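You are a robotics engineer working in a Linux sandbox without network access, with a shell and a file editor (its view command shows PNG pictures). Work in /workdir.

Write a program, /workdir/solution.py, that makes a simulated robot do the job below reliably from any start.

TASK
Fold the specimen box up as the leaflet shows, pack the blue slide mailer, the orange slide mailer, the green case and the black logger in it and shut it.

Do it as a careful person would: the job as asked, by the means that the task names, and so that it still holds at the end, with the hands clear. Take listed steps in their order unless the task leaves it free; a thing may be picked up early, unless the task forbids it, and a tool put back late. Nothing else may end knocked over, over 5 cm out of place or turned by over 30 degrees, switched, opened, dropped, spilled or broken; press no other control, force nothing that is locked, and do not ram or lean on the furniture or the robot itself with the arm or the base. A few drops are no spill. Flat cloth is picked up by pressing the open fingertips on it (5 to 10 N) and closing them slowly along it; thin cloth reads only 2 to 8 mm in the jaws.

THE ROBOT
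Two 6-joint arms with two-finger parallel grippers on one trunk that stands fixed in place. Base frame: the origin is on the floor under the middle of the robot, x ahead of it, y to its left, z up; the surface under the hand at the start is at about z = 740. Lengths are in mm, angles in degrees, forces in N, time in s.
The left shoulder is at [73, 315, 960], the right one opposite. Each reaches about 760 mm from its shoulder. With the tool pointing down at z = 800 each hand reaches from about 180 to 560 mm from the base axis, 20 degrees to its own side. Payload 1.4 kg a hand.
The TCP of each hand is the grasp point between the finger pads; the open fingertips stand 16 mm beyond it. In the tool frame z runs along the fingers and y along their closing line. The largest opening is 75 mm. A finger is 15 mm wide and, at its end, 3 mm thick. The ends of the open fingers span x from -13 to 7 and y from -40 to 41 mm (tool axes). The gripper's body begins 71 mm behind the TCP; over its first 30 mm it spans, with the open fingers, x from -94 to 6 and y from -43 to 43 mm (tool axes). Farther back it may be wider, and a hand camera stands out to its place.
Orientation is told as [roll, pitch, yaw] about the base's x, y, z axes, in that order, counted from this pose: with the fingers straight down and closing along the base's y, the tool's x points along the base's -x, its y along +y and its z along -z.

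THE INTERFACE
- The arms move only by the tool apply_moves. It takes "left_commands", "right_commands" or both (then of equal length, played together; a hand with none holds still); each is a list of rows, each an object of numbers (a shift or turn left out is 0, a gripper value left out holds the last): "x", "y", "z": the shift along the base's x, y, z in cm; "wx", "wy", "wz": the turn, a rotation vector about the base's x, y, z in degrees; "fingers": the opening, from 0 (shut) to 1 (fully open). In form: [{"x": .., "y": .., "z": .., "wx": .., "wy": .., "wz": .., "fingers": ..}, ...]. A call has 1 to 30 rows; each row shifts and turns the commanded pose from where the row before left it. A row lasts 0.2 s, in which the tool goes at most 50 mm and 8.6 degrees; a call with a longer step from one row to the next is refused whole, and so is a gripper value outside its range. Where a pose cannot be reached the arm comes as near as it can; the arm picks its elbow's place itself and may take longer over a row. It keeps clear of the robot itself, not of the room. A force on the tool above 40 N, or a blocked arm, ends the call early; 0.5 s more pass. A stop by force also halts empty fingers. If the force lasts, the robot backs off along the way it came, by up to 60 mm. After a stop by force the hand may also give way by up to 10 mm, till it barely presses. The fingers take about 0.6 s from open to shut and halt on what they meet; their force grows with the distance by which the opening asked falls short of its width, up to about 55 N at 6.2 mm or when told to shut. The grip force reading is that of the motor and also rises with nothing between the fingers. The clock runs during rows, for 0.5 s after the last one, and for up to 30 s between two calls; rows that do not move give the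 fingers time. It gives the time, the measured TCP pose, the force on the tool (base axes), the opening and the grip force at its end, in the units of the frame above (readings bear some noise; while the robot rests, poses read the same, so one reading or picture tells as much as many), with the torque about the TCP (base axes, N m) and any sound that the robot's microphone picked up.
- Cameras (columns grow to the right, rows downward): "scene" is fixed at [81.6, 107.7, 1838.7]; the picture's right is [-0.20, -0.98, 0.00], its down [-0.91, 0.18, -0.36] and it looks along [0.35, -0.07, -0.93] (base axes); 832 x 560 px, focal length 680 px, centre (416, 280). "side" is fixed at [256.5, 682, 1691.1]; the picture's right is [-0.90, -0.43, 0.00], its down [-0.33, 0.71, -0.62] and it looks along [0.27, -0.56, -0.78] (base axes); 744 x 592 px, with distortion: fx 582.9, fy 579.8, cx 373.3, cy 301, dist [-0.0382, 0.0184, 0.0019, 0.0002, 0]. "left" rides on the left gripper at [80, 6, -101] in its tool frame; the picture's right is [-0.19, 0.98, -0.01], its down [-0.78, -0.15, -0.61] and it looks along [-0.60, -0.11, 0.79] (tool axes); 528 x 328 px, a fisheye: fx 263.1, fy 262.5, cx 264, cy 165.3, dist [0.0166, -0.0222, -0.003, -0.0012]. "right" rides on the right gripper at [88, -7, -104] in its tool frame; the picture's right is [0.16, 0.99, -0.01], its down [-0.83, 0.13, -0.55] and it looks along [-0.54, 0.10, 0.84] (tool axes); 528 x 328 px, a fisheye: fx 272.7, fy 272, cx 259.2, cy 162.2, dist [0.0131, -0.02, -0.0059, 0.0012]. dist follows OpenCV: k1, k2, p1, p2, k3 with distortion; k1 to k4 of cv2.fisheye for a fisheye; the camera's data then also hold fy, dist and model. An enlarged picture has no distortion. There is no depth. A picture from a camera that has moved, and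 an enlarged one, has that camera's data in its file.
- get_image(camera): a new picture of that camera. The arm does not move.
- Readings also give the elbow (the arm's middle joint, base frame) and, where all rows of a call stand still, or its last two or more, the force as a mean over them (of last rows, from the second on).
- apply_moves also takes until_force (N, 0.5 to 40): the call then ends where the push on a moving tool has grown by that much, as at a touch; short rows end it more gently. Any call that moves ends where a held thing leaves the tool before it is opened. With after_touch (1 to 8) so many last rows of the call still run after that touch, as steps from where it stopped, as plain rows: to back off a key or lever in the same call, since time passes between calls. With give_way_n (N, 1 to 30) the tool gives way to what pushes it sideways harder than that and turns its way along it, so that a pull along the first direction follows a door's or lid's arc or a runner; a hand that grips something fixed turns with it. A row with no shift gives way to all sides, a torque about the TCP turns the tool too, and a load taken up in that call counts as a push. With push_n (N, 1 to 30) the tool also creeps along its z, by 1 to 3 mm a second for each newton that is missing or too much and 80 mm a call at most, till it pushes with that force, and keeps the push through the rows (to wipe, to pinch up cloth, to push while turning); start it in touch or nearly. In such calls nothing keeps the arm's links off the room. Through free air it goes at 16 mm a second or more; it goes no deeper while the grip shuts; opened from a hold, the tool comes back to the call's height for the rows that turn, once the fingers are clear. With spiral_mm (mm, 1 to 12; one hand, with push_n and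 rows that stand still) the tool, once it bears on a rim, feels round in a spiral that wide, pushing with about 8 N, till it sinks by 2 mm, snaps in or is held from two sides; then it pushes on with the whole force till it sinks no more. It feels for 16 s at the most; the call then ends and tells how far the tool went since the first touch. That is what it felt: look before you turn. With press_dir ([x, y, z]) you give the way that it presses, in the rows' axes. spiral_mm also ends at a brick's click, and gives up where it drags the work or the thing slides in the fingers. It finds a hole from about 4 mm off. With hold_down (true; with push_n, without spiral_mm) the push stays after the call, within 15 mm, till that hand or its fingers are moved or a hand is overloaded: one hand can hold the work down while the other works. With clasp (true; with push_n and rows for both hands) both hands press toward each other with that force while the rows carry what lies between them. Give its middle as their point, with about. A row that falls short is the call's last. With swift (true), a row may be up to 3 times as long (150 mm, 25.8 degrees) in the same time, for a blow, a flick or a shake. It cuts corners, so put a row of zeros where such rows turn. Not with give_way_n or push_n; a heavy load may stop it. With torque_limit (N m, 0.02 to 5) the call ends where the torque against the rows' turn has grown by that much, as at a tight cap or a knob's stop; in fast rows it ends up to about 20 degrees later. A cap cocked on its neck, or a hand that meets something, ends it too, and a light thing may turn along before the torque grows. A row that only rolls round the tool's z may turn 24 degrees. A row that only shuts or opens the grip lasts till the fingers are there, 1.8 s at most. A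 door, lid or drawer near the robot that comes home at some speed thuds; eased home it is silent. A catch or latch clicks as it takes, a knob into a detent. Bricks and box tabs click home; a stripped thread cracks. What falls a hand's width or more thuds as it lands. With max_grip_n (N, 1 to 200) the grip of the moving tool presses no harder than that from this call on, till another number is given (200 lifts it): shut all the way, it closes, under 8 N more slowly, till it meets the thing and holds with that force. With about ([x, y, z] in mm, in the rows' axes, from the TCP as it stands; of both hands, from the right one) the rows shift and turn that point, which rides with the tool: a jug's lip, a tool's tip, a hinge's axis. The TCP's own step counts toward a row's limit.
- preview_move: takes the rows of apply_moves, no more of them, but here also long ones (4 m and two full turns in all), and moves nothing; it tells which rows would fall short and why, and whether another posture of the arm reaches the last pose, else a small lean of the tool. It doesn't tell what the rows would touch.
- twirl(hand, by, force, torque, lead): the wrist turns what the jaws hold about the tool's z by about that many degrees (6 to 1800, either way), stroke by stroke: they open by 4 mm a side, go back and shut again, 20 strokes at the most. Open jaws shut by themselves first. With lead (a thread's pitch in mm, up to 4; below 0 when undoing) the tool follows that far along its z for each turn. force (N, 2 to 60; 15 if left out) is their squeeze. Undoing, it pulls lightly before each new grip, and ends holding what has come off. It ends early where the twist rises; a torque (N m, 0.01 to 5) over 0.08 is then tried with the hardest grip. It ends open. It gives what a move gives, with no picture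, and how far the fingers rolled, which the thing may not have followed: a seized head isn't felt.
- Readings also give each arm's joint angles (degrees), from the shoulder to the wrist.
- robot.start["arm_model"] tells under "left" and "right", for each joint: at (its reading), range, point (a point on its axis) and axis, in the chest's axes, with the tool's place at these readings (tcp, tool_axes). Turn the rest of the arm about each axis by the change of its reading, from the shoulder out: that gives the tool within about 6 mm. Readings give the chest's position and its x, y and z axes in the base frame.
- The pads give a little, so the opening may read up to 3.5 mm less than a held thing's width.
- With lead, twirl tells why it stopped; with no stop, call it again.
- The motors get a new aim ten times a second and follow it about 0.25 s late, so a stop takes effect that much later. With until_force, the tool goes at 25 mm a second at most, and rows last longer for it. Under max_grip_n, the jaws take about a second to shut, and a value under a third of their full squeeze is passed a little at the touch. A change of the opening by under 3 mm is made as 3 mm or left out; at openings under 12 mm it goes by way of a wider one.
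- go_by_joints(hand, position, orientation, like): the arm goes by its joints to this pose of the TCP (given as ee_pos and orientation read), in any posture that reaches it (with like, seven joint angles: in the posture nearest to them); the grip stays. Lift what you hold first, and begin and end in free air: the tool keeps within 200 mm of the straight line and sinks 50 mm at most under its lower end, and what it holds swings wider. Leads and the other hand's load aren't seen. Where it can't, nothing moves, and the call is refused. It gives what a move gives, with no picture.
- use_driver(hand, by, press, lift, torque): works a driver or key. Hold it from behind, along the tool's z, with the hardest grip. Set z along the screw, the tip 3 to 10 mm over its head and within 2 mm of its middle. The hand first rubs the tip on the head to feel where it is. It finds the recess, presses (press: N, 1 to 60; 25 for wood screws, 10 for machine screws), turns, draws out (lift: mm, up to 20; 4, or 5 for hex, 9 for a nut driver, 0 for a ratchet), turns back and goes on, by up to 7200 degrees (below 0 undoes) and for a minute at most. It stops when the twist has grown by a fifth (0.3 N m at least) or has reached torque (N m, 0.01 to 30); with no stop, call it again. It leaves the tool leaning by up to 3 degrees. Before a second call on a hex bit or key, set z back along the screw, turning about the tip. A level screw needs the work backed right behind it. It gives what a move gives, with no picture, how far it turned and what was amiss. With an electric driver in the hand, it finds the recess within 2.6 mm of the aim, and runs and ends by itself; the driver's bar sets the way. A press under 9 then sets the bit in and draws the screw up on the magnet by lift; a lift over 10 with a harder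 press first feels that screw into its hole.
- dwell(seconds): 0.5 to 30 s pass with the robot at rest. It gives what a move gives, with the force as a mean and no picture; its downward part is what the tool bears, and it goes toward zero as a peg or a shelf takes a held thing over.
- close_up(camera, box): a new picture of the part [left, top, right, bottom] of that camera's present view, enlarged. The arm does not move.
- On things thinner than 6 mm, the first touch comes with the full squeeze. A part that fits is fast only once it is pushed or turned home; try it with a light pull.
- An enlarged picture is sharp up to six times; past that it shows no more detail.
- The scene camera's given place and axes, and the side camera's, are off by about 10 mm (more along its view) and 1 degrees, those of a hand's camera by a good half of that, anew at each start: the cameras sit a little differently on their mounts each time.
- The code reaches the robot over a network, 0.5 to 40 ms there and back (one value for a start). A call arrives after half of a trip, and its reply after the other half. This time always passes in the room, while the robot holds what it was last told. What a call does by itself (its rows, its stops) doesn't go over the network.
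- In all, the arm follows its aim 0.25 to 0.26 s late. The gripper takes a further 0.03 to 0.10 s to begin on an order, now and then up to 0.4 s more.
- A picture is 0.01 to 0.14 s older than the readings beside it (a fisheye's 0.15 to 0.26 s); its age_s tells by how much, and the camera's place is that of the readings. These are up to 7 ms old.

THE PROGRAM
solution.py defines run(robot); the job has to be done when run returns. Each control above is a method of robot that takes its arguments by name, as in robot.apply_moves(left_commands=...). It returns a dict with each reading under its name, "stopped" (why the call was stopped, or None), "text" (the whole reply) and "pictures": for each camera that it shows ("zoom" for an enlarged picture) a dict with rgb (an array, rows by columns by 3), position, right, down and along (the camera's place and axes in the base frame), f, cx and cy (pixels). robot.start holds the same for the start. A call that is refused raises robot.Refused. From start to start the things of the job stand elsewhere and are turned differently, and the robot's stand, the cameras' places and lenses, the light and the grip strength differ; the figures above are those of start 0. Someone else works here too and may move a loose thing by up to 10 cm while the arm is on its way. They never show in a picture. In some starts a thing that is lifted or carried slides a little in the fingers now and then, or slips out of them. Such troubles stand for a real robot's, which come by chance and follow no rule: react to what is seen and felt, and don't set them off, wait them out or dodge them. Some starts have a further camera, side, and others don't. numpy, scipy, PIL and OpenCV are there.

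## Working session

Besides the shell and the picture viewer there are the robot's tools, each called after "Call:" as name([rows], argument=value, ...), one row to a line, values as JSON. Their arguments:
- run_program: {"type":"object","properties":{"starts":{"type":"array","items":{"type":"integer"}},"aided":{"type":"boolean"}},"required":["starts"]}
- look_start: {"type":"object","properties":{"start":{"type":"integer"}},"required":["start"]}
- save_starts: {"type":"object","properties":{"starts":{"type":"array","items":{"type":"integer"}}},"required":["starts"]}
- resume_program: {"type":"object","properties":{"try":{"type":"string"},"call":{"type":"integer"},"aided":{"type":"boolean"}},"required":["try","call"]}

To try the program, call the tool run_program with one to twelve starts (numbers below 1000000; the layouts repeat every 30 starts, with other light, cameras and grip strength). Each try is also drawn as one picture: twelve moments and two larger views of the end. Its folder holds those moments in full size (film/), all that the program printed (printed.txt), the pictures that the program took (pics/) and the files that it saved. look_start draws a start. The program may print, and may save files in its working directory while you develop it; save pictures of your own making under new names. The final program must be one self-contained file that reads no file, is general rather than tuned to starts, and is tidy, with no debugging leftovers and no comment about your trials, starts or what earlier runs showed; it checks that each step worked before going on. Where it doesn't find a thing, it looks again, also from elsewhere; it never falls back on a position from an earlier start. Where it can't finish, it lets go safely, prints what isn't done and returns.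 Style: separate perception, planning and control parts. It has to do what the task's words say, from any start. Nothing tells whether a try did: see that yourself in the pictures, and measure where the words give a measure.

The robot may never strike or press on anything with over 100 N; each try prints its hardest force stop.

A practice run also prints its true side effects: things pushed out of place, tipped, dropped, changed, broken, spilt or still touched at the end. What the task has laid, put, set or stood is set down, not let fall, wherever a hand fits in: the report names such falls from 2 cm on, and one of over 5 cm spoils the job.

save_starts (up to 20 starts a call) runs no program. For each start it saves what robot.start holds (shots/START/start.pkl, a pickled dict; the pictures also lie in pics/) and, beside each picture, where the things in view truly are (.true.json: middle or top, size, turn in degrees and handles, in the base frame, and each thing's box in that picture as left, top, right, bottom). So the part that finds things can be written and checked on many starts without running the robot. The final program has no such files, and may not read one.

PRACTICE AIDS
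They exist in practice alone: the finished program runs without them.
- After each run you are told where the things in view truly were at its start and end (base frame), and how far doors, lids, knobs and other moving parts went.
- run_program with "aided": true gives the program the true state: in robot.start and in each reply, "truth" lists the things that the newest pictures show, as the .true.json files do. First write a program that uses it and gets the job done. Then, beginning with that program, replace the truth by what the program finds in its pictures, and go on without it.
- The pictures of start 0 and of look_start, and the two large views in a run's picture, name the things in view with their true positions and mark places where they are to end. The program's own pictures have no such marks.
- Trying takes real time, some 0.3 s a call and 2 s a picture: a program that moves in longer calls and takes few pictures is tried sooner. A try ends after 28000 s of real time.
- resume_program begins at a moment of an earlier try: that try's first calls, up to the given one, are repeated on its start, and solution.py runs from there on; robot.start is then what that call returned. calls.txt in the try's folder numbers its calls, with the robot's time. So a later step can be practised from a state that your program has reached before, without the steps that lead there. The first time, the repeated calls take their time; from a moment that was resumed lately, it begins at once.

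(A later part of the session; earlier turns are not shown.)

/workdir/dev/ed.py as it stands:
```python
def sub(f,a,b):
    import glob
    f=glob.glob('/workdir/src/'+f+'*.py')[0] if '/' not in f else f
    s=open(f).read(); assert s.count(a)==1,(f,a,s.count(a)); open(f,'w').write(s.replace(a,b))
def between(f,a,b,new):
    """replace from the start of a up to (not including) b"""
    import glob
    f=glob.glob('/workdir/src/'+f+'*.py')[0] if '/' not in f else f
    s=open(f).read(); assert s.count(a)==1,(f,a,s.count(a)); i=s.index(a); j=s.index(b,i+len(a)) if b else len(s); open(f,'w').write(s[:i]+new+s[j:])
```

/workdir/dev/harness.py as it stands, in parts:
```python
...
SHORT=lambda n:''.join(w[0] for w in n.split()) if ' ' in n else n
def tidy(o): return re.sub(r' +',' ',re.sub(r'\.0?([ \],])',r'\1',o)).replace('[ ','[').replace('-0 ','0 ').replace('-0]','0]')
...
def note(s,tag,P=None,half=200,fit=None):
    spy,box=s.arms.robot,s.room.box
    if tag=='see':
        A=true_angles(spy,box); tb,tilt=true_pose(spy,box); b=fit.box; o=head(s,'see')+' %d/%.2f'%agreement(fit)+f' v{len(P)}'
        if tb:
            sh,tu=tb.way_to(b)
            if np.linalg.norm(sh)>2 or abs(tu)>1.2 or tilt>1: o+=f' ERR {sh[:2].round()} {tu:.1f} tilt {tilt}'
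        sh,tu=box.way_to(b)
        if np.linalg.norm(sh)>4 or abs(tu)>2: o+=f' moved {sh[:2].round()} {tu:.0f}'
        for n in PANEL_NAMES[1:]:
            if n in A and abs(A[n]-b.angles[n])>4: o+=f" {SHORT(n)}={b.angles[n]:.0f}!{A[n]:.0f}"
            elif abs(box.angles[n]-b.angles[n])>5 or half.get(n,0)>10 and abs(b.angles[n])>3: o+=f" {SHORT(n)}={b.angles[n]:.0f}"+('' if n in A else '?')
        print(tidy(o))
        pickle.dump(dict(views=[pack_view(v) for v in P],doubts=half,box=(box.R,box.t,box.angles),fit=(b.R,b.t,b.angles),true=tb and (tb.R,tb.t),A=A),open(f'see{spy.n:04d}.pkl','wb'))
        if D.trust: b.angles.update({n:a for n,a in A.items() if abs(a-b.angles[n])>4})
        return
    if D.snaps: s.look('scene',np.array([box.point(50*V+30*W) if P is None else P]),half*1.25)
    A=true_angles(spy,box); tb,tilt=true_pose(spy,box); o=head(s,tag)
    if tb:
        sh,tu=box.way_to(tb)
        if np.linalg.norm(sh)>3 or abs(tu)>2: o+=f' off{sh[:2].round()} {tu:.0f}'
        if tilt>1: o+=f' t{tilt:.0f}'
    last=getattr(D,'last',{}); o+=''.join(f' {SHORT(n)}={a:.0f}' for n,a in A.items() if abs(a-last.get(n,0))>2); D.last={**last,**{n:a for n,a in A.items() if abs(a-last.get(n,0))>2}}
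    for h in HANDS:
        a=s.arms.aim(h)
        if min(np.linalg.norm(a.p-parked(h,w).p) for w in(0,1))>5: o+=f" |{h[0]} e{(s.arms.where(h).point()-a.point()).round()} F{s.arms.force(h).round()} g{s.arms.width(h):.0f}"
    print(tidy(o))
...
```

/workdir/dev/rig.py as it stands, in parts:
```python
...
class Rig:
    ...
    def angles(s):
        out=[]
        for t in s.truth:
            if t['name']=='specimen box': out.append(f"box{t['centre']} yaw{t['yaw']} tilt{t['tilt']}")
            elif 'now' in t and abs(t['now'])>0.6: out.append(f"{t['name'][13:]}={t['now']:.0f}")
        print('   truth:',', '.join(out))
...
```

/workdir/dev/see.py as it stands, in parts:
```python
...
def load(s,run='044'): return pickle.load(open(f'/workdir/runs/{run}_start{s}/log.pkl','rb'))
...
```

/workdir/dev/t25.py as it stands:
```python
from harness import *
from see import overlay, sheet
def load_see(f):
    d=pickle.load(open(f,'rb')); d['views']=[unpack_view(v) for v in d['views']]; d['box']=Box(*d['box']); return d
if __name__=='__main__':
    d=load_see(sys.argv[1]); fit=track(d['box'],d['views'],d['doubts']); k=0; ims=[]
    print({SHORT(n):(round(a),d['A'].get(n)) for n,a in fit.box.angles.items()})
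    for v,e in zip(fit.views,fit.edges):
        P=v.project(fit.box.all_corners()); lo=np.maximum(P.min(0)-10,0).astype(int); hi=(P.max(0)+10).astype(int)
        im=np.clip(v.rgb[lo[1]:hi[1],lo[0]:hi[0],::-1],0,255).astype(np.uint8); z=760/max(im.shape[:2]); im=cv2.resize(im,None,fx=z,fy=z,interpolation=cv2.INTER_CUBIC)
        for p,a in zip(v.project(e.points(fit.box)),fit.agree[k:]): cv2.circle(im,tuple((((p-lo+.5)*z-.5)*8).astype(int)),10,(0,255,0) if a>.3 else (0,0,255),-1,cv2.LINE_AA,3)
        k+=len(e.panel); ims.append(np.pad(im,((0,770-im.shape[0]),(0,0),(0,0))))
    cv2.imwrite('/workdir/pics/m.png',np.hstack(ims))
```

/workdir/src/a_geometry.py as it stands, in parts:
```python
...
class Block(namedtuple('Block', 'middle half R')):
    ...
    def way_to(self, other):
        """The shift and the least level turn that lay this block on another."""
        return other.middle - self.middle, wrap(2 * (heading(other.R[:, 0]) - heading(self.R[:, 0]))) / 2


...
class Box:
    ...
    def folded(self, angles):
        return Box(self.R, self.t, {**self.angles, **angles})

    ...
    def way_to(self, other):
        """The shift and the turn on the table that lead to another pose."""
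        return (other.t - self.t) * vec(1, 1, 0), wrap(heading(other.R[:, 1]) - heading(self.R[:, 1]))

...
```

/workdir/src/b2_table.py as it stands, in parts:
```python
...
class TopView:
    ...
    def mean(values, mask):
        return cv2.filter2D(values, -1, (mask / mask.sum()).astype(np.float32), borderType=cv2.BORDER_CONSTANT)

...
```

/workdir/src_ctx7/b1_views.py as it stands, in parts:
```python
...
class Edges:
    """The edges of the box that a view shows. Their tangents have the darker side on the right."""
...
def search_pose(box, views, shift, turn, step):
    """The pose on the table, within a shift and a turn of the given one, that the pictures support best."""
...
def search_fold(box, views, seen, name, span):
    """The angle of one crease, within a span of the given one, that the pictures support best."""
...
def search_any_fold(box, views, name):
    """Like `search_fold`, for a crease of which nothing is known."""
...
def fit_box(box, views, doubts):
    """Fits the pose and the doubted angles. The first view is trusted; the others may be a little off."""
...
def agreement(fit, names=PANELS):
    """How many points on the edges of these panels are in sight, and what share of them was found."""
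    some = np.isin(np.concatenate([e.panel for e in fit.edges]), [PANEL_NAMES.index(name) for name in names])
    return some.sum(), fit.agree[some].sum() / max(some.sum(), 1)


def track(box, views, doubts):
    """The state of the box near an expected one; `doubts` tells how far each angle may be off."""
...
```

View /workdir/pics/m.png

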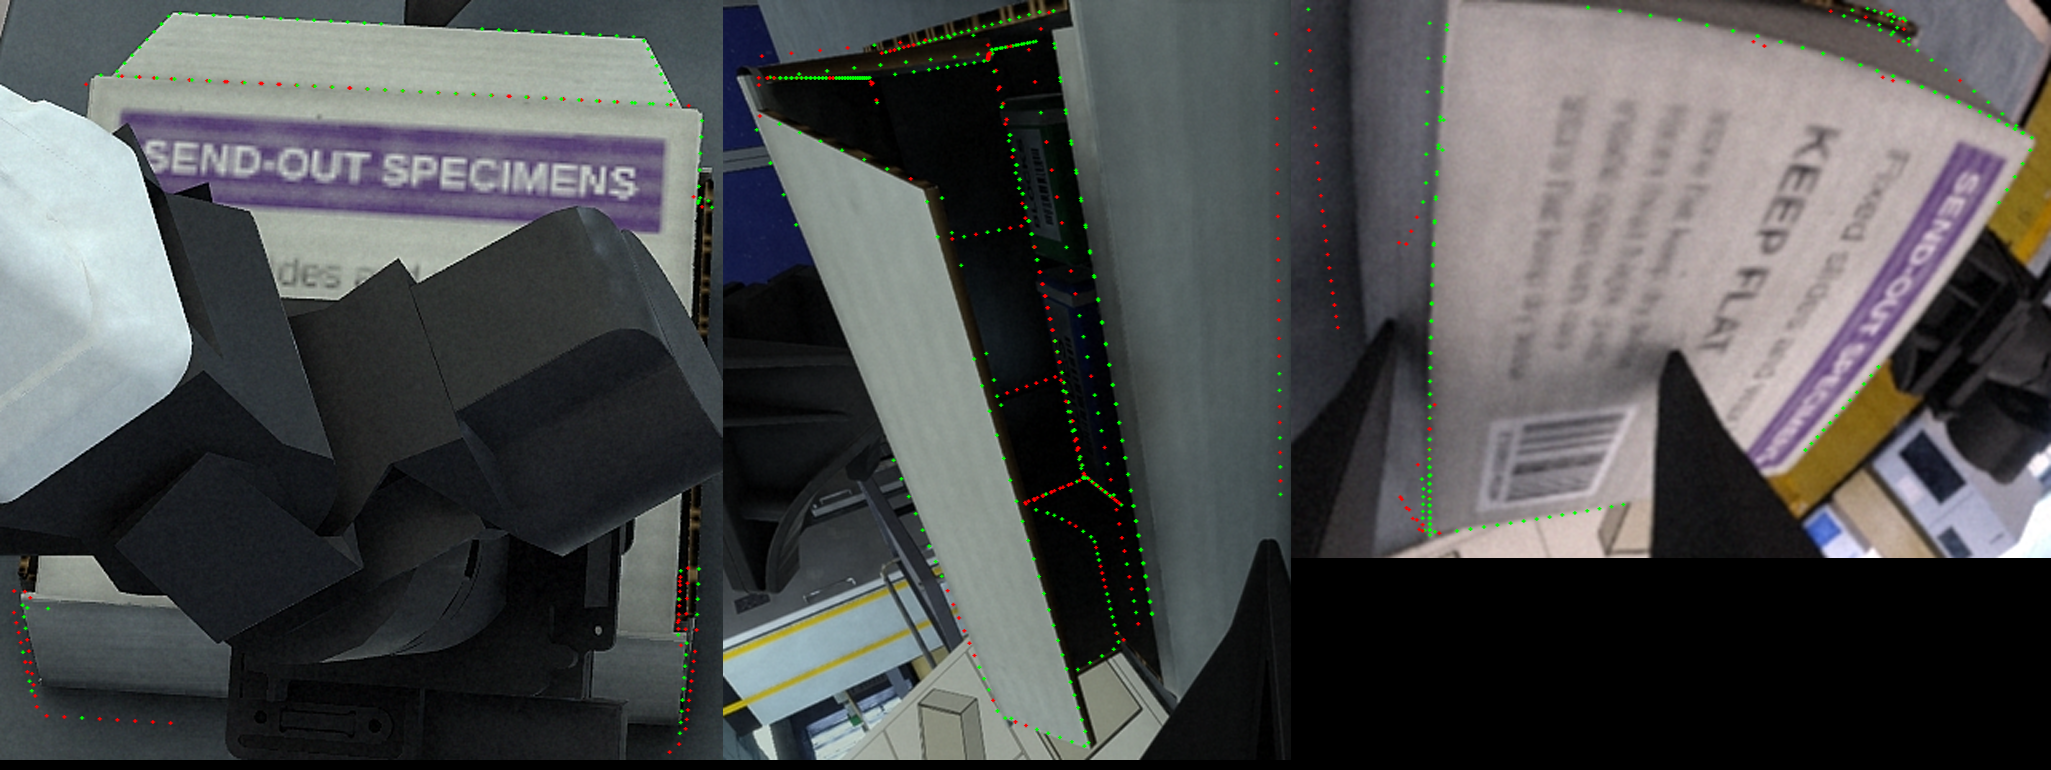

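```bash
cd /workdir/dev; cat > bench.py <<'EOF'
"""bench.py GLOB : re-run the tracker on saved views and list its errors"""
import os; os.environ['OMP_NUM_THREADS']=os.environ['OPENBLAS_NUM_THREADS']='1'
from t25 import *
import multiprocessing as mp
cv2.setNumThreads(1)
def one(f):
    d=load_see(f); t=time.time(); fit=lib.track(d['box'],d['views'],d['doubts']); b=fit.box; o=''; E={}
    if d['true']:
        sh,tu=Box(*d['true']).way_to(b); E['pose']=np.linalg.norm(sh)
        if np.linalg.norm(sh)>3 or abs(tu)>1.5: o+=f' ERR {sh[:2].round()} {tu:.1f}'
    for n,a in d['A'].items():
        if n in d['doubts']:
            E[n]=b.angles[n]-a
            if abs(E[n])>6: o+=f' {SHORT(n)}={b.angles[n]:.0f}!{a:.0f}({d["box"].angles[n]:.0f}~{d["doubts"][n]})'
    return f[8:].replace('_start','/').replace('see','').replace('.pkl',''),agreement(fit)[1],o,E,time.time()-t
if __name__=='__main__':
    F=sorted(f for g in sys.argv[1:] for f in glob.glob(f'../runs/{g}' if g.endswith('pkl') else f'../runs/{g}/see*.pkl')); R=mp.Pool(2).map(one,F,1)
    for f,a,o,E,t in R:
        if o or a<.45: print(tidy(f'{f} {a:.2f}{o}'))
    print(len(R),'mean time %.1f'%np.mean([r[4] for r in R]),' '.join(f'{SHORT(n)} {np.median(e):.1f}/{np.percentile(np.abs(e),90):.1f}' for n in ['pose']+PANEL_NAMES for e in [[r[3][n] for r in R if n in r[3]]] if e))
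EOF
ls ../runs/05*/see*.pkl | wc -l; time python3 bench.py '051*'
```

```text
282
051/0/0321 0.79 ridge=77!89(90~15) inner=102!90(90~15)
051/14/0374 0.63 front=97!52(90~15) ridge=84!38(90~15) inner=90!71(90~15)
051/2/0350 0.68 front=92!52(90~15) ridge=102!34(90~15) inner=93!72(90~15)
051/8/0578 0.53 ERR [1 -8] 0.1 back=95!85(89~15) lid=64!74(66~15)
135 mean time 0.3 pose 0.8/1.2 front 1.5/40.3 ridge 24.9/61.2 inner 15.5/20.4 back -0.8/1.9 lid 1.5/2.3 flap -0.3/1.6 fs -0.4/1.3 ffe 0.3/0.8 fbe 0.0/1.2 fw 0.1/0.9 ns 0.1/0.5 nfe 0.4/1.8 nbe -0.1/0.9 nw 0.1/0.6
real	0m25.327s
user	0m45.717s
sys	0m3.183s
```

```bash
cd /workdir/dev; cat > /tmp/e1.py <<'EOF'
from ed import *
between('b1','def track(','Sighting = ','''def merit(fit):
    return (fit.agree - 0.35).sum()


def fit_folds(box, views, doubts):
    seen = [Edges(box, view) for view in views]
    for name in 2 * [name for name in doubts if doubts[name] > 3]:
        box = search_fold(box, views, seen, name, 2 * doubts[name])
    fit = fit_box(box, views, doubts)
    lost = [name for name in doubts for count, share in [agreement(fit, [name])] if doubts[name] > 3 and count > 8 and share < 0.25]
    box = fit.box
    for name in lost:
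        box = search_any_fold(box, fit.views, name)
    return fit if box is fit.box else fit_box(box, views, doubts)


def track(box, views, doubts):
    """The state of the box near an expected one; `doubts` tells how far each angle may be off."""
    return max((fit_folds(start, views, doubts) for start in (box, search_pose(box, views[:1], 20, 5, 2.5)[0])), key=merit)


''')
EOF
python3 - < /tmp/e1.py; python3 bench.py '051*'
cat > t35.py <<'EOF'
from t25 import *
for f in sorted(glob.glob('../runs/05[01]*/see*.pkl')):
    d=pickle.load(open(f,'rb'))
    if d['doubts'].get('ridge',0)>3 and d['box'][2]['ridge']>50 or 'ridge' not in d['doubts'] and d['box'][2]['ridge']>50 and d['box'][2]['back']==0:
        d=load_see(f); o=f[8:]+str([d['A'].get(n) for n in('front','ridge','inner')])
        for h in ((90,83,96),(52,35,72)):
            fit=track(d['box'].folded(dict(zip(('front','ridge','inner'),h))),d['views'],{**d['doubts'],'front':15,'ridge':15,'inner':15})
            o+=f" | {merit(fit):.0f} {agreement(fit)[1]:.2f} {agreement(fit,['front','ridge','inner'])[1]:.2f} {[round(fit.box.angles[n]) for n in('front','ridge','inner')]}"
        print(o)
EOF
python3 t35.py
```

```text
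051/0/0321 0.79 ridge=77!89(90~15) inner=102!90(90~15)
051/14/0374 0.71 ridge=65!38(90~15) inner=92!71(90~15)
051/2/0154 0.93 ridge=6!0(0~15)
051/2/0350 0.69 front=94!52(90~15) ridge=100!34(90~15) inner=89!72(90~15)
135 mean time 0.4 pose 0.8/1.2 front 1.4/7.5 ridge 16.4/53.7 inner 14.5/19.7 back -0.9/1.7 lid 1.5/2.1 flap -0.3/1.6 fs -0.4/1.3 ffe 0.3/0.8 fbe 0.1/1.1 fw 0.1/0.9 ns 0.1/0.5 nfe 0.4/1.8 nbe -0.1/0.9 nw 0.1/0.6
050_start0/see0288.pkl[89.5, 82.1, 97.0] | 464 0.70 0.63 [90, 66, 113] | 359 0.61 0.37 [42, 110, 1]
050_start0/see0303.pkl[89.5, 82.3, 96.8] | 428 0.66 0.74 [90, 79, 101] | 265 0.53 0.26 [41, 50, 53]
050_start0/see0310.pkl[89.6, 82.5, 98.0] | 422 0.69 0.56 [88, 74, 106] | 377 0.66 0.43 [88, 31, 0]
050_start0/see0326.pkl[89.6, 82.2, 98.3] | 366 0.63 0.55 [99, 71, 102] | 341 0.60 0.26 [43, 43, 59]
050_start0/see0330.pkl[89.6, 82.2, 98.3] | 401 0.63 0.66 [88, 71, 109] | 368 0.59 0.54 [87, 84, 104]
050_start0/see0346.pkl[89.6, 81.9, 98.6] | 468 0.64 0.63 [88, 75, 106] | 444 0.63 0.53 [100, 48, 132]
050_start0/see0350.pkl[89.6, 81.9, 98.6] | 387 0.65 0.59 [87, 86, 91] | 384 0.64 0.49 [90, 60, 60]
050_start0/see0371.pkl[89.5, 81.4, 97.7] | 478 0.63 0.66 [90, 81, 110] | 474 0.64 0.67 [90, 80, 100]
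050_start0/see0408.pkl[None, None, None] | 360 0.51 0.47 [100, 58, 122] | 312 0.50 0.44 [84, 52, 94]
050_start0/see0443.pkl[89.5, 81.4, 97.7] | 376 0.61 0.74 [90, 73, 107] | 317 0.59 0.40 [87, 36, 78]
050_start0/see0469.pkl[None, None, None] | 351 0.51 0.53 [99, 78, 102] | 302 0.50 0.45 [84, 51, 91]
050_start0/see0504.pkl[89.5, 81.7, 97.4] | 354 0.60 0.81 [90, 74, 123] | 327 0.59 0.76 [89, 127, 71]
050_start0/see0540.pkl[89.5, 81.7, 97.4] | 361 0.62 0.77 [90, 72, 109] | 345 0.60 0.80 [89, 127, 70]
050_start0/see0576.pkl[89.5, 81.7, 97.4] | 328 0.59 0.74 [90, 72, 111] | 299 0.57 0.51 [81, 77, 102]
050_start0/see0612.pkl[89.5, 81.7, 97.4] | 349 0.60 0.79 [90, 73, 124] | 297 0.57 0.49 [80, 82, 97]
050_start0/see0648.pkl[89.5, 81.7, 97.4] | 356 0.62 0.77 [90, 73, 109] | 309 0.57 0.50 [81, 79, 100]
050_start0/see0684.pkl[89.5, 81.7, 97.4] | 342 0.60 0.80 [90, 73, 124] | 301 0.57 0.50 [81, 80, 99]
050_start0/see0720.pkl[89.5, 81.7, 97.4] | 330 0.59 0.79 [90, 74, 124] | 290 0.57 0.50 [80, 83, 98]
050_start0/see0756.pkl[89.5, 81.7, 97.4] | 318 0.58 0.80 [90, 73, 125] | 292 0.57 0.49 [81, 80, 99]
050_start21/see0321.pkl[89.5, 80.1, 98.9] | 451 0.70 0.60 [99, 70, 99] | 407 0.67 0.43 [37, 58, 68]
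050_start21/see0336.pkl[89.5, 80.2, 98.9] | 467 0.72 0.64 [88, 85, 97] | 458 0.73 0.59 [89, 43, 23]
050_start21/see0343.pkl[89.6, 81.5, 98.9] | 341 0.68 0.44 [99, 73, 115] | 365 0.70 0.38 [39, 36, 84]
050_start21/see0359.pkl[89.6, 81.7, 98.8] | 377 0.70 0.56 [99, 68, 98] | 349 0.65 0.36 [37, 51, 70]
050_start21/see0363.pkl[89.6, 81.7, 98.8] | 443 0.72 0.69 [99, 71, 108] | 419 0.71 0.56 [96, 5, 64]
050_start21/see0379.pkl[89.6, 81.7, 98.8] | 463 0.71 0.65 [98, 71, 109] | 422 0.67 0.43 [99, 26, 69]
050_start21/see0383.pkl[89.6, 81.7, 98.8] | 403 0.70 0.75 [88, 90, 90] | 398 0.69 0.58 [88, 62, 56]
050_start21/see0404.pkl[89.5, 80.4, 98.7] | 507 0.65 0.66 [88, 89, 99] | 416 0.62 0.51 [84, 1, 77]
050_start21/see0424.pkl[89.5, 80.4, 98.7] | 518 0.62 0.66 [88, 79, 98] | 396 0.56 0.48 [90, 60, 87]
050_start21/see0445.pkl[89.5, 80.4, 98.7] | 484 0.65 0.56 [99, 70, 101] | 453 0.61 0.52 [99, 59, 74]
050_start21/see0456.pkl[89.5, 80.4, 98.7] | 470 0.70 0.78 [88, 103, 85] | 422 0.66 0.51 [91, 59, 42]
050_start21/see0470.pkl[89.5, 80.4, 98.7] | 482 0.72 0.80 [88, 104, 84] | 421 0.67 0.51 [90, 59, 40]
050_start21/see0484.pkl[89.5, 80.4, 98.7] | 468 0.70 0.79 [89, 105, 83] | 419 0.67 0.57 [90, 62, 68]
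050_start21/see0498.pkl[89.5, 80.4, 98.7] | 481 0.71 0.80 [89, 106, 82] | 418 0.66 0.51 [90, 61, 34]
050_start21/see0512.pkl[89.5, 80.4, 98.7] | 475 0.71 0.79 [89, 104, 84] | 412 0.66 0.51 [91, 58, 42]
050_start21/see0526.pkl[89.5, 80.4, 98.7] | 462 0.71 0.79 [89, 104, 83] | 426 0.67 0.60 [90, 59, 102]
050_start21/see0540.pkl[89.5, 80.4, 98.7] | 475 0.71 0.80 [89, 103, 85] | 417 0.66 0.50 [91, 58, 42]
050_start21/see0554.pkl[89.5, 80.4, 98.7] | 475 0.71 0.79 [88, 104, 84] | 370 0.65 0.42 [80, 27, 65]
050_start25/see0311.pkl[89.5, 81.8, 97.4] | 435 0.67 0.61 [99, 69, 100] | 467 0.65 0.66 [86, 99, 89]
050_start25/see0326.pkl[89.5, 85.1, 94.1] | 426 0.66 0.65 [86, 87, 96] | 427 0.66 0.66 [86, 89, 94]
050_start25/see0333.pkl[89.5, 88.9, 91.7] | 269 0.59 0.76 [84, 102, 87] | 236 0.56 0.24 [31, 59, 75]
050_start25/see0349.pkl[89.5, 89.1, 91.5] | 305 0.62 0.58 [97, 82, 90] | 377 0.67 0.69 [98, 75, 103]
050_start25/see0353.pkl[89.5, 89.1, 91.5] | 329 0.62 0.64 [98, 76, 95] | 348 0.63 0.60 [88, 71, 103]
050_start25/see0369.pkl[89.5, 89.1, 91.5] | 382 0.64 0.73 [98, 74, 105] | 335 0.60 0.29 [32, 64, 67]
050_start25/see0373.pkl[89.5, 89.1, 91.5] | 453 0.72 0.77 [88, 89, 91] | 423 0.70 0.65 [99, 44, 127]
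050_start25/see0394.pkl[89.4, 88.0, 91.2] | 484 0.60 0.65 [86, 88, 99] | 323 0.51 0.27 [40, 116, 70]
050_start25/see0420.pkl[None, None, None] | 518 0.57 0.66 [90, 108, 67] | 343 0.50 0.30 [33, 68, 61]
050_start25/see0437.pkl[None, None, None] | 416 0.58 0.52 [99, 51, 111] | 429 0.59 0.53 [99, 45, 83]
050_start25/see0463.pkl[None, None, None] | 480 0.56 0.60 [89, 116, 71] | 321 0.49 0.35 [28, 29, 96]
050_start25/see0483.pkl[89.4, 88.0, 91.2] | 399 0.63 0.67 [86, 91, 95] | 327 0.61 0.65 [98, -2, 64]
050_start25/see0509.pkl[None, None, None] | 468 0.57 0.60 [89, 113, 62] | 426 0.55 0.53 [91, 63, 65]
050_start25/see0512.pkl[None, None, None] | 443 0.55 0.58 [90, 115, 53] | 350 0.51 0.38 [29, 15, 56]
050_start25/see0528.pkl[89.4, 87.9, 91.3] | -14 0.34 0.38 [121, 98, 86] | -27 0.33 0.31 [70, 32, 80]
050_start25/see0532.pkl[89.4, 87.9, 91.3] | 81 0.42 0.40 [78, 63, 69] | 104 0.42 0.50 [53, 29, 83]
050_start25/see0552.pkl[89.4, 87.9, 91.3] | -10 0.34 0.34 [46, 108, 92] | -48 0.31 0.35 [70, 70, 70]
050_start25/see0556.pkl[89.4, 87.9, 91.3] | 251 0.58 0.70 [93, 70, 107] | 113 0.45 0.22 [58, 1, 78]
050_start3/see0339.pkl[89.5, 82.7, 96.4] | 418 0.62 0.58 [89, 82, 112] | 369 0.63 0.49 [99, 44, 123]
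050_start3/see0354.pkl[89.5, 84.1, 95.0] | 441 0.69 0.64 [91, 65, 95] | 399 0.64 0.44 [99, 43, 122]
050_start3/see0361.pkl[89.6, 84.6, 95.9] | 385 0.69 0.56 [99, 40, 135] | 358 0.66 0.37 [42, 45, 73]
050_start3/see0377.pkl[89.6, 84.7, 95.8] | 389 0.69 0.53 [97, 60, 113] | 379 0.66 0.41 [24, 52, 78]
050_start3/see0381.pkl[89.7, 84.7, 95.8] | 445 0.70 0.55 [87, 81, 100] | 437 0.68 0.48 [31, 50, 74]
050_start3/see0397.pkl[89.6, 84.2, 96.3] | 436 0.65 0.56 [98, 71, 107] | 387 0.62 0.35 [37, 53, 69]
050_start3/see0401.pkl[90.0, 84.4, 96.1] | 360 0.64 0.44 [95, 59, 118] | 330 0.62 0.36 [99, 46, 57]
050_start3/see0422.pkl[89.5, 83.4, 95.8] | 551 0.64 0.75 [90, 65, 114] | 521 0.63 0.71 [90, 65, 117]
050_start3/see0440.pkl[None, None, None] | 398 0.59 0.57 [90, 70, 123] | 545 0.67 0.70 [88, 93, 95]
050_start3/see0466.pkl[None, None, None] | 435 0.55 0.62 [89, 122, 66] | 341 0.51 0.34 [99, 79, 79]
050_start3/see0487.pkl[89.5, 83.4, 95.8] | 580 0.64 0.63 [88, 94, 97] | 485 0.59 0.36 [39, 51, 52]
050_start3/see0507.pkl[89.5, 83.4, 95.8] | 389 0.58 0.47 [88, 96, 84] | 337 0.55 0.46 [99, 76, 62]
050_start3/see0527.pkl[89.5, 83.4, 95.8] | 415 0.65 0.67 [89, 80, 102] | 284 0.53 0.35 [33, 69, 60]
050_start3/see0562.pkl[89.5, 83.4, 95.8] | 507 0.70 0.65 [90, 74, 100] | 503 0.69 0.63 [89, 83, 97]
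050_start3/see0598.pkl[89.5, 83.4, 95.8] | 481 0.68 0.69 [90, 76, 102] | 464 0.65 0.62 [88, 94, 93]
050_start3/see0634.pkl[89.5, 83.4, 95.8] | 488 0.67 0.62 [88, 98, 91] | 462 0.64 0.55 [81, 66, 120]
050_start3/see0670.pkl[89.5, 83.4, 95.8] | 516 0.68 0.81 [90, 81, 105] | 548 0.69 0.85 [89, 125, 69]
050_start3/see0706.pkl[89.5, 83.4, 95.8] | 488 0.66 0.62 [88, 97, 93] | 486 0.66 0.63 [88, 99, 94]
050_start3/see0742.pkl[89.5, 83.4, 95.8] | 502 0.68 0.68 [88, 100, 94] | 471 0.65 0.58 [88, 96, 92]
050_start3/see0778.pkl[89.5, 83.4, 95.8] | 477 0.65 0.63 [88, 92, 96] | 486 0.65 0.55 [79, 96, 92]
050_start3/see0814.pkl[89.5, 83.4, 95.8] | 518 0.69 0.77 [90, 77, 110] | 482 0.65 0.54 [79, 94, 94]
051_start0/see0321.pkl[89.4, 88.9, 90.3] | 429 0.78 0.75 [90, 76, 103] | 363 0.72 0.40 [86, 38, 86]
051_start14/see0374.pkl[51.9, 38.1, 70.7] | 301 0.66 0.30 [108, 110, 124] | 383 0.75 0.85 [53, 40, 66]
051_start2/see0350.pkl[51.8, 34.5, 72.0] | 338 0.69 0.47 [94, 95, 94] | 384 0.77 0.85 [54, 31, 72]
051_start21/see0334.pkl[89.5, 80.0, 99.0] | 425 0.77 0.69 [89, 87, 101] | 390 0.74 0.59 [90, 62, 89]
051_start25/see0331.pkl[89.5, 80.6, 98.5] | 359 0.67 0.71 [87, 92, 96] | 320 0.65 0.48 [82, 33, 91]
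051_start8/see0329.pkl[89.5, 80.0, 99.1] | 391 0.73 0.73 [92, 74, 105] | 346 0.69 0.58 [91, 41, 78]
```

```bash
cd /workdir; for f in runs/04[5-9]*/out.txt runs/05*/out.txt; do grep -E "(moved |off)\[(-?[0-9]{3}|-?[2-9][0-9]) |(moved |off)\[-?[0-9]+ (-?[0-9]{3}|-?[2-9][0-9])\]" $f | grep -v " t[0-9]" | cut -c1-90 | sed "s|^|$(basename $(dirname $f)) |" | head -3; done; grep -h "^box\|== 0" runs/05*/out.txt | cut -c1-150; ls runs/051_start8; grep -n "wing" src/a_geometry.py
```

```text
050_start25 [524|1089s|p190] lowering: off[4 20] -2 lid=36 |l e[5 14 -10] F[1 6 1] g0 |r e[-4 -27 -15]
050_start25 [536|1109s|p198] flap in: off[11 96] -5 back=65 lid=18 fbe=94 nbe=94 |l e[2 -19 4] F[0 0 1
050_start25 [539|1111s|p199] tucking [0.2 3.7 0.4]: off[11 97] -5 lid=20 |l e[-1 -3 -2] F[0 1 0] g0 |r
050_start3 [127|234s|p46] see: 957/1.00 v3 ERR [-2 1] -0.8 tilt 0 moved [11 20] -2
051_start0 [90|170s|p33] dragged: off[-72 15] 3 |l e[1 -3 0] F[3 0 7] g0 |r e[-10 2 -1] F[2 0 5] g0
051_start0 [95|174s|p34] settled: off[-73 15] 4 |l e[-1 0 0] F[2 0 8] g0 |r e[-7 1 -2] F[0 0 7] g0
051_start14 [125|230s|p45] dragged: off[-65 -27] 21 |l e[0 -4 -2] F[4 -1 7] g0 |r e[0 -5 0] F[-1 2 3] 
051_start14 [130|234s|p46] settled: off[-69 -27] 22 |l e[-5 0 -2] F[2 -1 7] g0 |r e[0 -4 0] F[-1 0 6] 
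051_start14 [142|256s|p51] dragged: off[-31 -10] 22 |l e[-2 -3 -2] F[3 -2 8] g0 |r e[6 0 0] F[-3 0 4] 
051_start2 [90|169s|p33] dragged: off[-82 -16] -11 |l e[-13 -4 -2] F[2 -1 5] g0 |r e[-4 3 -1] F[2 1 5
051_start2 [95|173s|p34] settled: off[-83 -16] -11 |l e[-11 -2 -1] F[0 1 7] g0 |r e[-3 0 -1] F[2 2 6]
051_start2 [154|269s|p55] see: 817/0.94 v3 moved [24 3] -3 ridge=4!0 back=3 fs=26? ns=15? nbe=4!-1
051_start21 [105|198s|p38] dragged: off[41 -93] 17 |l e[-1 -6 -2] F[0 2 4] g0 |r e[2 -6 -2] F[-2 1 5] 
051_start21 [110|202s|p39] settled: off[41 -93] 18 |l e[-1 -5 -2] F[-2 1 6] g0 |r e[2 -5 -1] F[-1 0 5]
051_start21 [122|225s|p44] dragged: off[5 -91] 3 |l e[-2 -6 -2] F[0 2 3] g0 |r e[-2 -7 -1] F[0 2 5] g0
051_start25 [110|198s|p40] dragged: off[-61 -87] -6 |l e[-4 -6 -2] F[0 0 5] g0 |r e[-5 -4 -3] F[3 1 8]
051_start25 [115|201s|p41] settled: off[-61 -87] -6 |l e[-4 -5 -2] F[1 1 6] g0 |r e[-4 -3 -3] F[0 0 5]
051_start25 [127|225s|p46] dragged: off[-34 -90] -2 |l e[-3 -8 -1] F[0 1 3] g0 |r e[-4 -5 -2] F[1 1 6]
051_start8 [111|205s|p41] dragged: off[-31 -20] 7 |l e[1 -4 -1] F[3 0 4] g0 |r e[-5 -4 -1] F[0 2 7] g
051_start8 [116|209s|p42] settled: off[-33 -20] 7 |l e[-1 -3 -1] F[2 -1 4] g0 |r e[-5 -3 -1] F[-2 2 8
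box [482 -16 738] gauge [9 -3 -3] 0 edge 332 home 395 lid left items [0 -1 0] [0 -2 0] [1 -1 -1] [1 -1 0]
== 0 bring the blank into reach: call 85 (156s real)
box [522 42 732] gauge [-1 -5 0] -0.5 edge 374 home 419 lid right items [1 1 0] [-1 1 0] [-1 1 0] [0 2 -1]
== 0 bring the blank into reach: call 85 (153s real)
box [349 236 739] gauge [-12 -1 2] -0.4 edge 197 home 395 lid right items [0 0 0] [-1 0 0] [1 0 -2] [-1 -1 -1]
== 0 bring the blank into reach: call 79 (153s real)
box [501 249 737] gauge [-9 1 1] 0 edge 272 home 395 lid right items [-1 0 0] [1 0 0] [0 1 0] [-2 -1 0]
== 0 bring the blank into reach: call 84 (152s real)
box [495 268 734] gauge [1 1 -1] 0.5 edge 233 home 395 lid right items [3 0 0] [3 -1 0] [-4 2 0] [1 0 1]
== 0 bring the blank into reach: call 84 (145s real)
box [419 25 743] gauge [1 -3 -2] -0.1 edge 245 home 395 lid right items [2 0 0] [1 2 0] [0 1 0] [2 0 0]
== 0 bring the blank into reach: call 85 (158s real)
box [482 -16 738] gauge [9 -3 -3] 0 edge 332 home 395 lid left items [0 -1 0] [0 -2 0] [2 -1 -1] [1 -1 0]
== 0 bring the blank into reach: call 85 (168s real)
box [522 42 733] gauge [-1 -5 1] -0.5 edge 374 home 412 lid right items [1 1 0] [-1 1 0] [-1 1 0] [0 2 -1]
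== 0 bring the blank into reach: call 85 (169s real)
box [503 17 733] gauge [-4 1 -1] 0.2 edge 368 home 406 lid left items [0 0 0] [-1 1 0] [1 -1 0] [-2 0 1]
== 0 bring the blank into reach: call 85 (171s real)
box [349 236 739] gauge [-12 -1 2] -0.4 edge 197 home 395 lid right items [0 0 0] [-1 0 0] [1 0 -2] [-1 -1 -1]
== 0 bring the blank into reach: call 79 (161s real)
box [501 248 737] gauge [-9 0 1] 0 edge 272 home 395 lid right items [-1 0 0] [1 0 0] [0 1 0] [-2 -1 0]
== 0 bring the blank into reach: call 84 (163s real)
box [419 25 743] gauge [1 -3 -2] -0.1 edge 245 home 395 lid right items [2 0 0] [1 2 0] [0 1 0] [2 0 0]
== 0 bring the blank into reach: call 85 (173s real)
calls.txt
film
film.png
hist.pkl
out.txt
pics
printed.txt
see0084.pkl
see0106.pkl
see0123.pkl
see0140.pkl
see0157.pkl
see0185.pkl
see0206.pkl
see0211.pkl
see0223.pkl
see0238.pkl
see0243.pkl
see0255.pkl
see0270.pkl
see0295.pkl
see0329.pkl
see0344.pkl
see0351.pkl
see0367.pkl
see0371.pkl
see0387.pkl
see0394.pkl
see0420.pkl
see0441.pkl
see0461.pkl
see0484.pkl
see0507.pkl
see0515.pkl
see0554.pkl
see0557.pkl
see0578.pkl
see0607.pkl
solution.py
158:    swing = toward(pitch - 90)
159:    x = -cos(q[5]) * swing + s * sin(q[5]) * cross(z, swing)
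162:    axes = np.array([-s * W, across, across, across, s * swing, -s * z])
270:    wing = np.array([(87.1, 139), (96.2, 141.6), (103.2, 146.3), (112, 155.4), (121.3, 169.7), (129.4, 186.2),
276:        panels[name + ' wing'] = Panel('lid', 87.1 * s * U, s * U, wing * (s, 1))
```

```bash
cd /workdir; sed -n 200,202p runs/051_start8/calls.txt | cut -c1-300; dev/o 051 8 | sed -n 14,62p | cut -c1-190; sed -n 255,350p src/a_geometry.py
```

```text
200 421.1 s apply_moves
201 422.2 s apply_moves
202 422.3 s close_up
[145|257s|p53] dragged: |l e[0 -2 -1] F[3 0 8] g0 |r e[-7 2 -1] F[4 0 9] g0
[150|261s|p54] settled: |l e[-2 -1 -1] F[3 -1 6] g0 |r e[-6 2 -1] F[0 1 9] g0
[157|270s|p57] see: 851/0.99 v3 moved [5 0] -1
== 1 fold up the side walls: call 157 (302s real)
[163|288s|p58] lift: off[13 0] 0 t30 back=8 fs=29 ns=6 |l e[-6 2 -3] F[-1 1 23] g0 |r e[0 -4 -2] F[-4 0 0] g65
[165|291s|p59] lift: off[37 0] 0 t53 back=21 fs=52 ns=12 |l e[-5 2 -2] F[-3 1 23] g0 |r e[-12 -7 0] F[-6 0 2] g30
[168|308s|p60] pinched: t53 ns=30 |l e[-6 2 -2] F[1 0 21] g0 |r e[6 -4 -1] F[-3 -1 1] g2
[174|322s|p61] down: off[7 7] 1 back=6 fs=26 ns=80 |r e[3 6 4] F[0 -1 1] g2
[176|325s|p62] over: off[8 5] -1 t3 back=3 ns=141 nfe=-8 nbe=-9 |r e[7 4 13] F[0 0 3] g3
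[181|361s|p63] near: off[0 4] 0 ns=88 |r e[0 3 1] F[0 0 0] g2
[185|363s|p66] see: 826/0.78 v3 ERR [0 2] -0.5 tilt 0 moved [1 6] -1 fs=27 ns=89 nfe=-9 nbe=-10
[193|380s|p67] far pinched: off[-4 -1] -1 fs=83 |l e[-1 -1 2] F[3 -1 0] g4
[195|383s|p68] over: off[0 -4] -1 fs=143 ffe=-11 fbe=-12 |l e[1 -3 6] F[-1 0 4] g4
[202|422s|p69] far: fs=88 ffe=-13 |l e[2 2 -1] F[-1 0 0] g30
[206|426s|p72] see: 994/0.70 v3 fs=88? ffe=-13? fbe=-12? ns=87? nfe=-9 nbe=-9
== 2 fold in the front ears: call 206 (503s real)
[211|432s|p75] see: 896/0.55 v3 ERR [0 0] 0.1 tilt 4
[220|467s|p76] ear done: off[4 2] -1 back=-1 ns=82 nfe=89 |l e[1 2 0] F[-1 1 0] g20 |r e[-2 2 1] F[0 -1 12] g0
[223|467s|p79] see: 1082/0.83 v3 moved [4 2] -1 ns=82
[232|500s|p80] ear done: ffe=91 |l e[0 1 -1] F[-1 0 0] g20 |r e[-2 2 1] F[-1 0 11] g0
[238|509s|p83] see: 1016/0.79 v3 ffe=92? nfe=89
== 3 fold in the back ears: call 238 (612s real)
[243|515s|p86] see: 1022/0.81 v3
[252|550s|p87] ear done: ns=87 nbe=90 |l e[-4 0 1] F[-1 0 11] g0 |r e[0 1 -1] F[0 -1 0] g20
[255|550s|p90] see: 1059/0.79 v3
[264|583s|p91] ear done: fbe=91 |l e[-4 0 1] F[-2 1 11] g0 |r e[1 -1 -2] F[0 0 -1] g20
[270|592s|p94] see: 1008/0.79 v3 fbe=90? nbe=90
== 4 roll and lock the front wall: call 270 (738s real)
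[276|604s|p95] pitched: off[3 2] 0 t20 back=18 |r e[3 0 1] F[0 1 2] g2
[280|611s|p96] inner pinched: off[5 2] 0 t20 front=16 ridge=7 inner=6 |l e[0 4 -7] F[-1 2 -1] g2 |r e[5 1 3] F[0 -1 3] g2
[283|615s|p97] front up: off[3 1] 0 front=80 back=2 |l e[-2 8 -3] F[-1 2 0] g2 |r e[1 2 1] F[0 -3 0] g2
[295|639s|p100] see: 1051/0.76 v3 front=46
[302|657s|p101] rolling 0.0: front=91 ridge=98 inner=24 fs=90 ns=90 nfe=93 |l e[-1 -1 -1] F[-1 1 5] g43 |r e[-5 -3 0] F[-1 -1 24] g0
[304|658s|p102] rolling 0.0: inner=35 |l e[-1 -1 -1] F[0 0 5] g39 |r e[-5 -3 0] F[-2 -4 24] g0
[306|660s|p103] rolling 0.0: inner=46 |l e[-1 -2 -2] F[-1 1 6] g34 |r e[-5 -3 0] F[-1 -1 24] g0
[308|661s|p104] rolling 0.0: inner=57 |l e[-1 -1 -3] F[-1 0 4] g28 |r e[-5 -3 0] F[-2 -3 24] g0
   [309] ['stopped in row 8 (left hand): the held thing left the tool; the commanded pose is now the measured one']
[314|668s|p105] squeezed: ridge=70 inner=110 fs=88 ns=88 nfe=90 |l e[0 1 0] F[-1 -1 0] g9 |r e[-3 -4 -1] F[-1 0 22] g0
   [318] ['heard: click, click']
[319|675s|p106] leaned: t4 ridge=80 inner=100 |l e[-2 3 7] F[0 6 6] g17 |r e[-3 -4 1] F[-1 -2 24] g0
[329|691s|p109] see: 989/0.71 v3
== 5 raise the back wall and the lid: call 329 (900s real)
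[335|706s|p110] standing: off[16 -3] 2 t87 back=87 |r e[-7 -1 -1] F[-2 -2 10] g9
[341|738s|p111] lid raised: back=37
[344|738s|p114] see: 1068/0.70 v3 back=36
== 6 fold in the near wing: call 344 (972s real)
[351|749s|p117] see: 1232/0.73 v3 inner=96!100
[355|758s|p118] wing pinched: nw=46 |l e[0 1 1] F[-1 0 0] g9 |r e[0 1 1] F[-1 0 -1] g4
[357|763s|p119] wing: flap=-11 nw=148 |l e[-1 1 0] F[1 0 0] g9 |r e[0 -3 -2] F[-1 -1 0] g4
    def symmetric(*half):
        return np.array(list(half) + [(-u, v) for u, v in half[::-1]], float)

    panels = {
        'base': Panel(None, 0 * U, U, symmetric((91.5, -81.5), (91.5, 81.5))),
        'front': Panel('base', -81.55 * V, -V, symmetric((92.8, -132.6), (92.8, -87.5), (91.5, -81.5))),
        'ridge': Panel('front', -132.6 * V, -V, symmetric((88.1, -139.4), (88.4, -132.6))),
        'inner': Panel('ridge', -139.4 * V, -V, symmetric(
            (32.7, -188.6), (35, -191.6), (65.7, -191.6), (68, -188.6), (85.5, -188.6), (88.1, -139.4))),
        'back': Panel('base', 81.55 * V, V, symmetric((91.5, 81.5), (91.4, 132.5))),
        'lid': Panel('back', 132.5 * V, V, symmetric((87.1, 132.5), (87.1, 139), (87.1, 279.2), (87.1, 285.5))),
        'flap': Panel('lid', 285.5 * V, V, symmetric((81, 285.5), (70.2, 328))),
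    }
    side = np.array([(91.5, -78.1), (142.3, -78.1), (142.3, 78.1), (91.5, 78.1)])
    ear = np.array([(94.9, 78.1), (140.2, 78.1), (140.2, 117.5), (130.1, 137.2), (94.9, 137.2)])
    wing = np.array([(87.1, 139), (96.2, 141.6), (103.2, 146.3), (112, 155.4), (121.3, 169.7), (129.4, 186.2),
                     (129.4, 262), (87.1, 279.2)])
    for name, s in (('far', 1), ('near', -1)):
        panels[name + ' side'] = Panel('base', 91.5 * s * U, s * U, side * (s, 1))
        panels[name + ' front ear'] = Panel(name + ' side', vec(91.5 * s, -78.1, 0), -V, ear * (s, -1))
        panels[name + ' back ear'] = Panel(name + ' side', vec(91.5 * s, 78.1, 0), V, ear * (s, 1))
        panels[name + ' wing'] = Panel('lid', 87.1 * s * U, s * U, wing * (s, 1))
    return panels


PANELS = build_panels()


class Box:
    """The pose of the box's base and the fold angle of every other panel."""

    def __init__(self, R, t, angles=None):
        self.R, self.t = R, t
        self.angles = dict.fromkeys(PANELS, 0.0) if angles is None else angles
        self._frames, self._blocks = {'base': (R, t)}, []

    def frame(self, name):
        """Map from the flat blank to the room for the points of a panel."""
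        if name not in self._frames:
            panel = PANELS[name]
            R, t = self.frame(panel.parent)
            fold = rot(self.angles[name] * cross(panel.out, W))
            self._frames[name] = R @ fold, t + R @ (panel.hinge - fold @ panel.hinge)
        return self._frames[name]

    def frames(self):
        return tuple(map(np.array, zip(*map(self.frame, PANELS))))

    def point(self, flat, name='base'):
        R, t = self.frame(name)
        return np.asarray(flat, float) @ R.T + t

    def way(self, flat, name='base'):
        return np.asarray(flat, float) @ self.frame(name)[0].T

    def corners(self, name):
        return self.point(np.pad(PANELS[name].outline, ((0, 0), (0, 1))), name)

    def all_corners(self):
        return np.vstack([self.corners(name) for name in PANELS])

    def block(self, name):
        low, high = PANELS[name].outline.min(0), PANELS[name].outline.max(0)
        return Block(self.point([*(low + high) / 2, 0], name), vec(*(high - low) / 2, CARD), self.frame(name)[0])

    def distances(self, points):
        if not self._blocks:
            self._blocks = [self.block(name) for name in PANELS]
        return np.min([block.distances(points) for block in self._blocks], axis=0)

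    def local(self, point):
        return (point - self.t) @ self.R

    def folded(self, angles):
        return Box(self.R, self.t, {**self.angles, **angles})

    def moved(self, shift=0.0, turn=(0, 0, 0), about=None):
        """Turned about a point of the room (its own middle if none is given), then shifted."""
        about, R = self.t if about is None else about, rot(turn)
        return Box(R @ self.R, about + R @ (self.t - about) + shift, self.angles)

    def tipped(self, name, angle):
        """Turned about the crease of a panel that stays where it is, till that crease has this angle."""
        R, t = self.frame(name)
        flat = Box(np.eye(3), np.zeros(3), {**self.angles, name: angle})
        R1, t1 = flat.frame(name)
        return Box(R @ R1.T, t - R @ R1.T @ t1, flat.angles)

    def rolled(self, angle):
        """Stood on the foot of one side wall, the far side (below 0: the near side) raised by an angle."""
        return self.moved(turn=angle * cross(self.way(U), W), about=self.point(vec(-93 * np.sign(angle), 0, -CARD)))

    def way_to(self, other):
        """The shift and the turn on the table that lead to another pose."""
        return (other.t - self.t) * vec(1, 1, 0), wrap(heading(other.R[:, 1]) - heading(self.R[:, 1]))
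```

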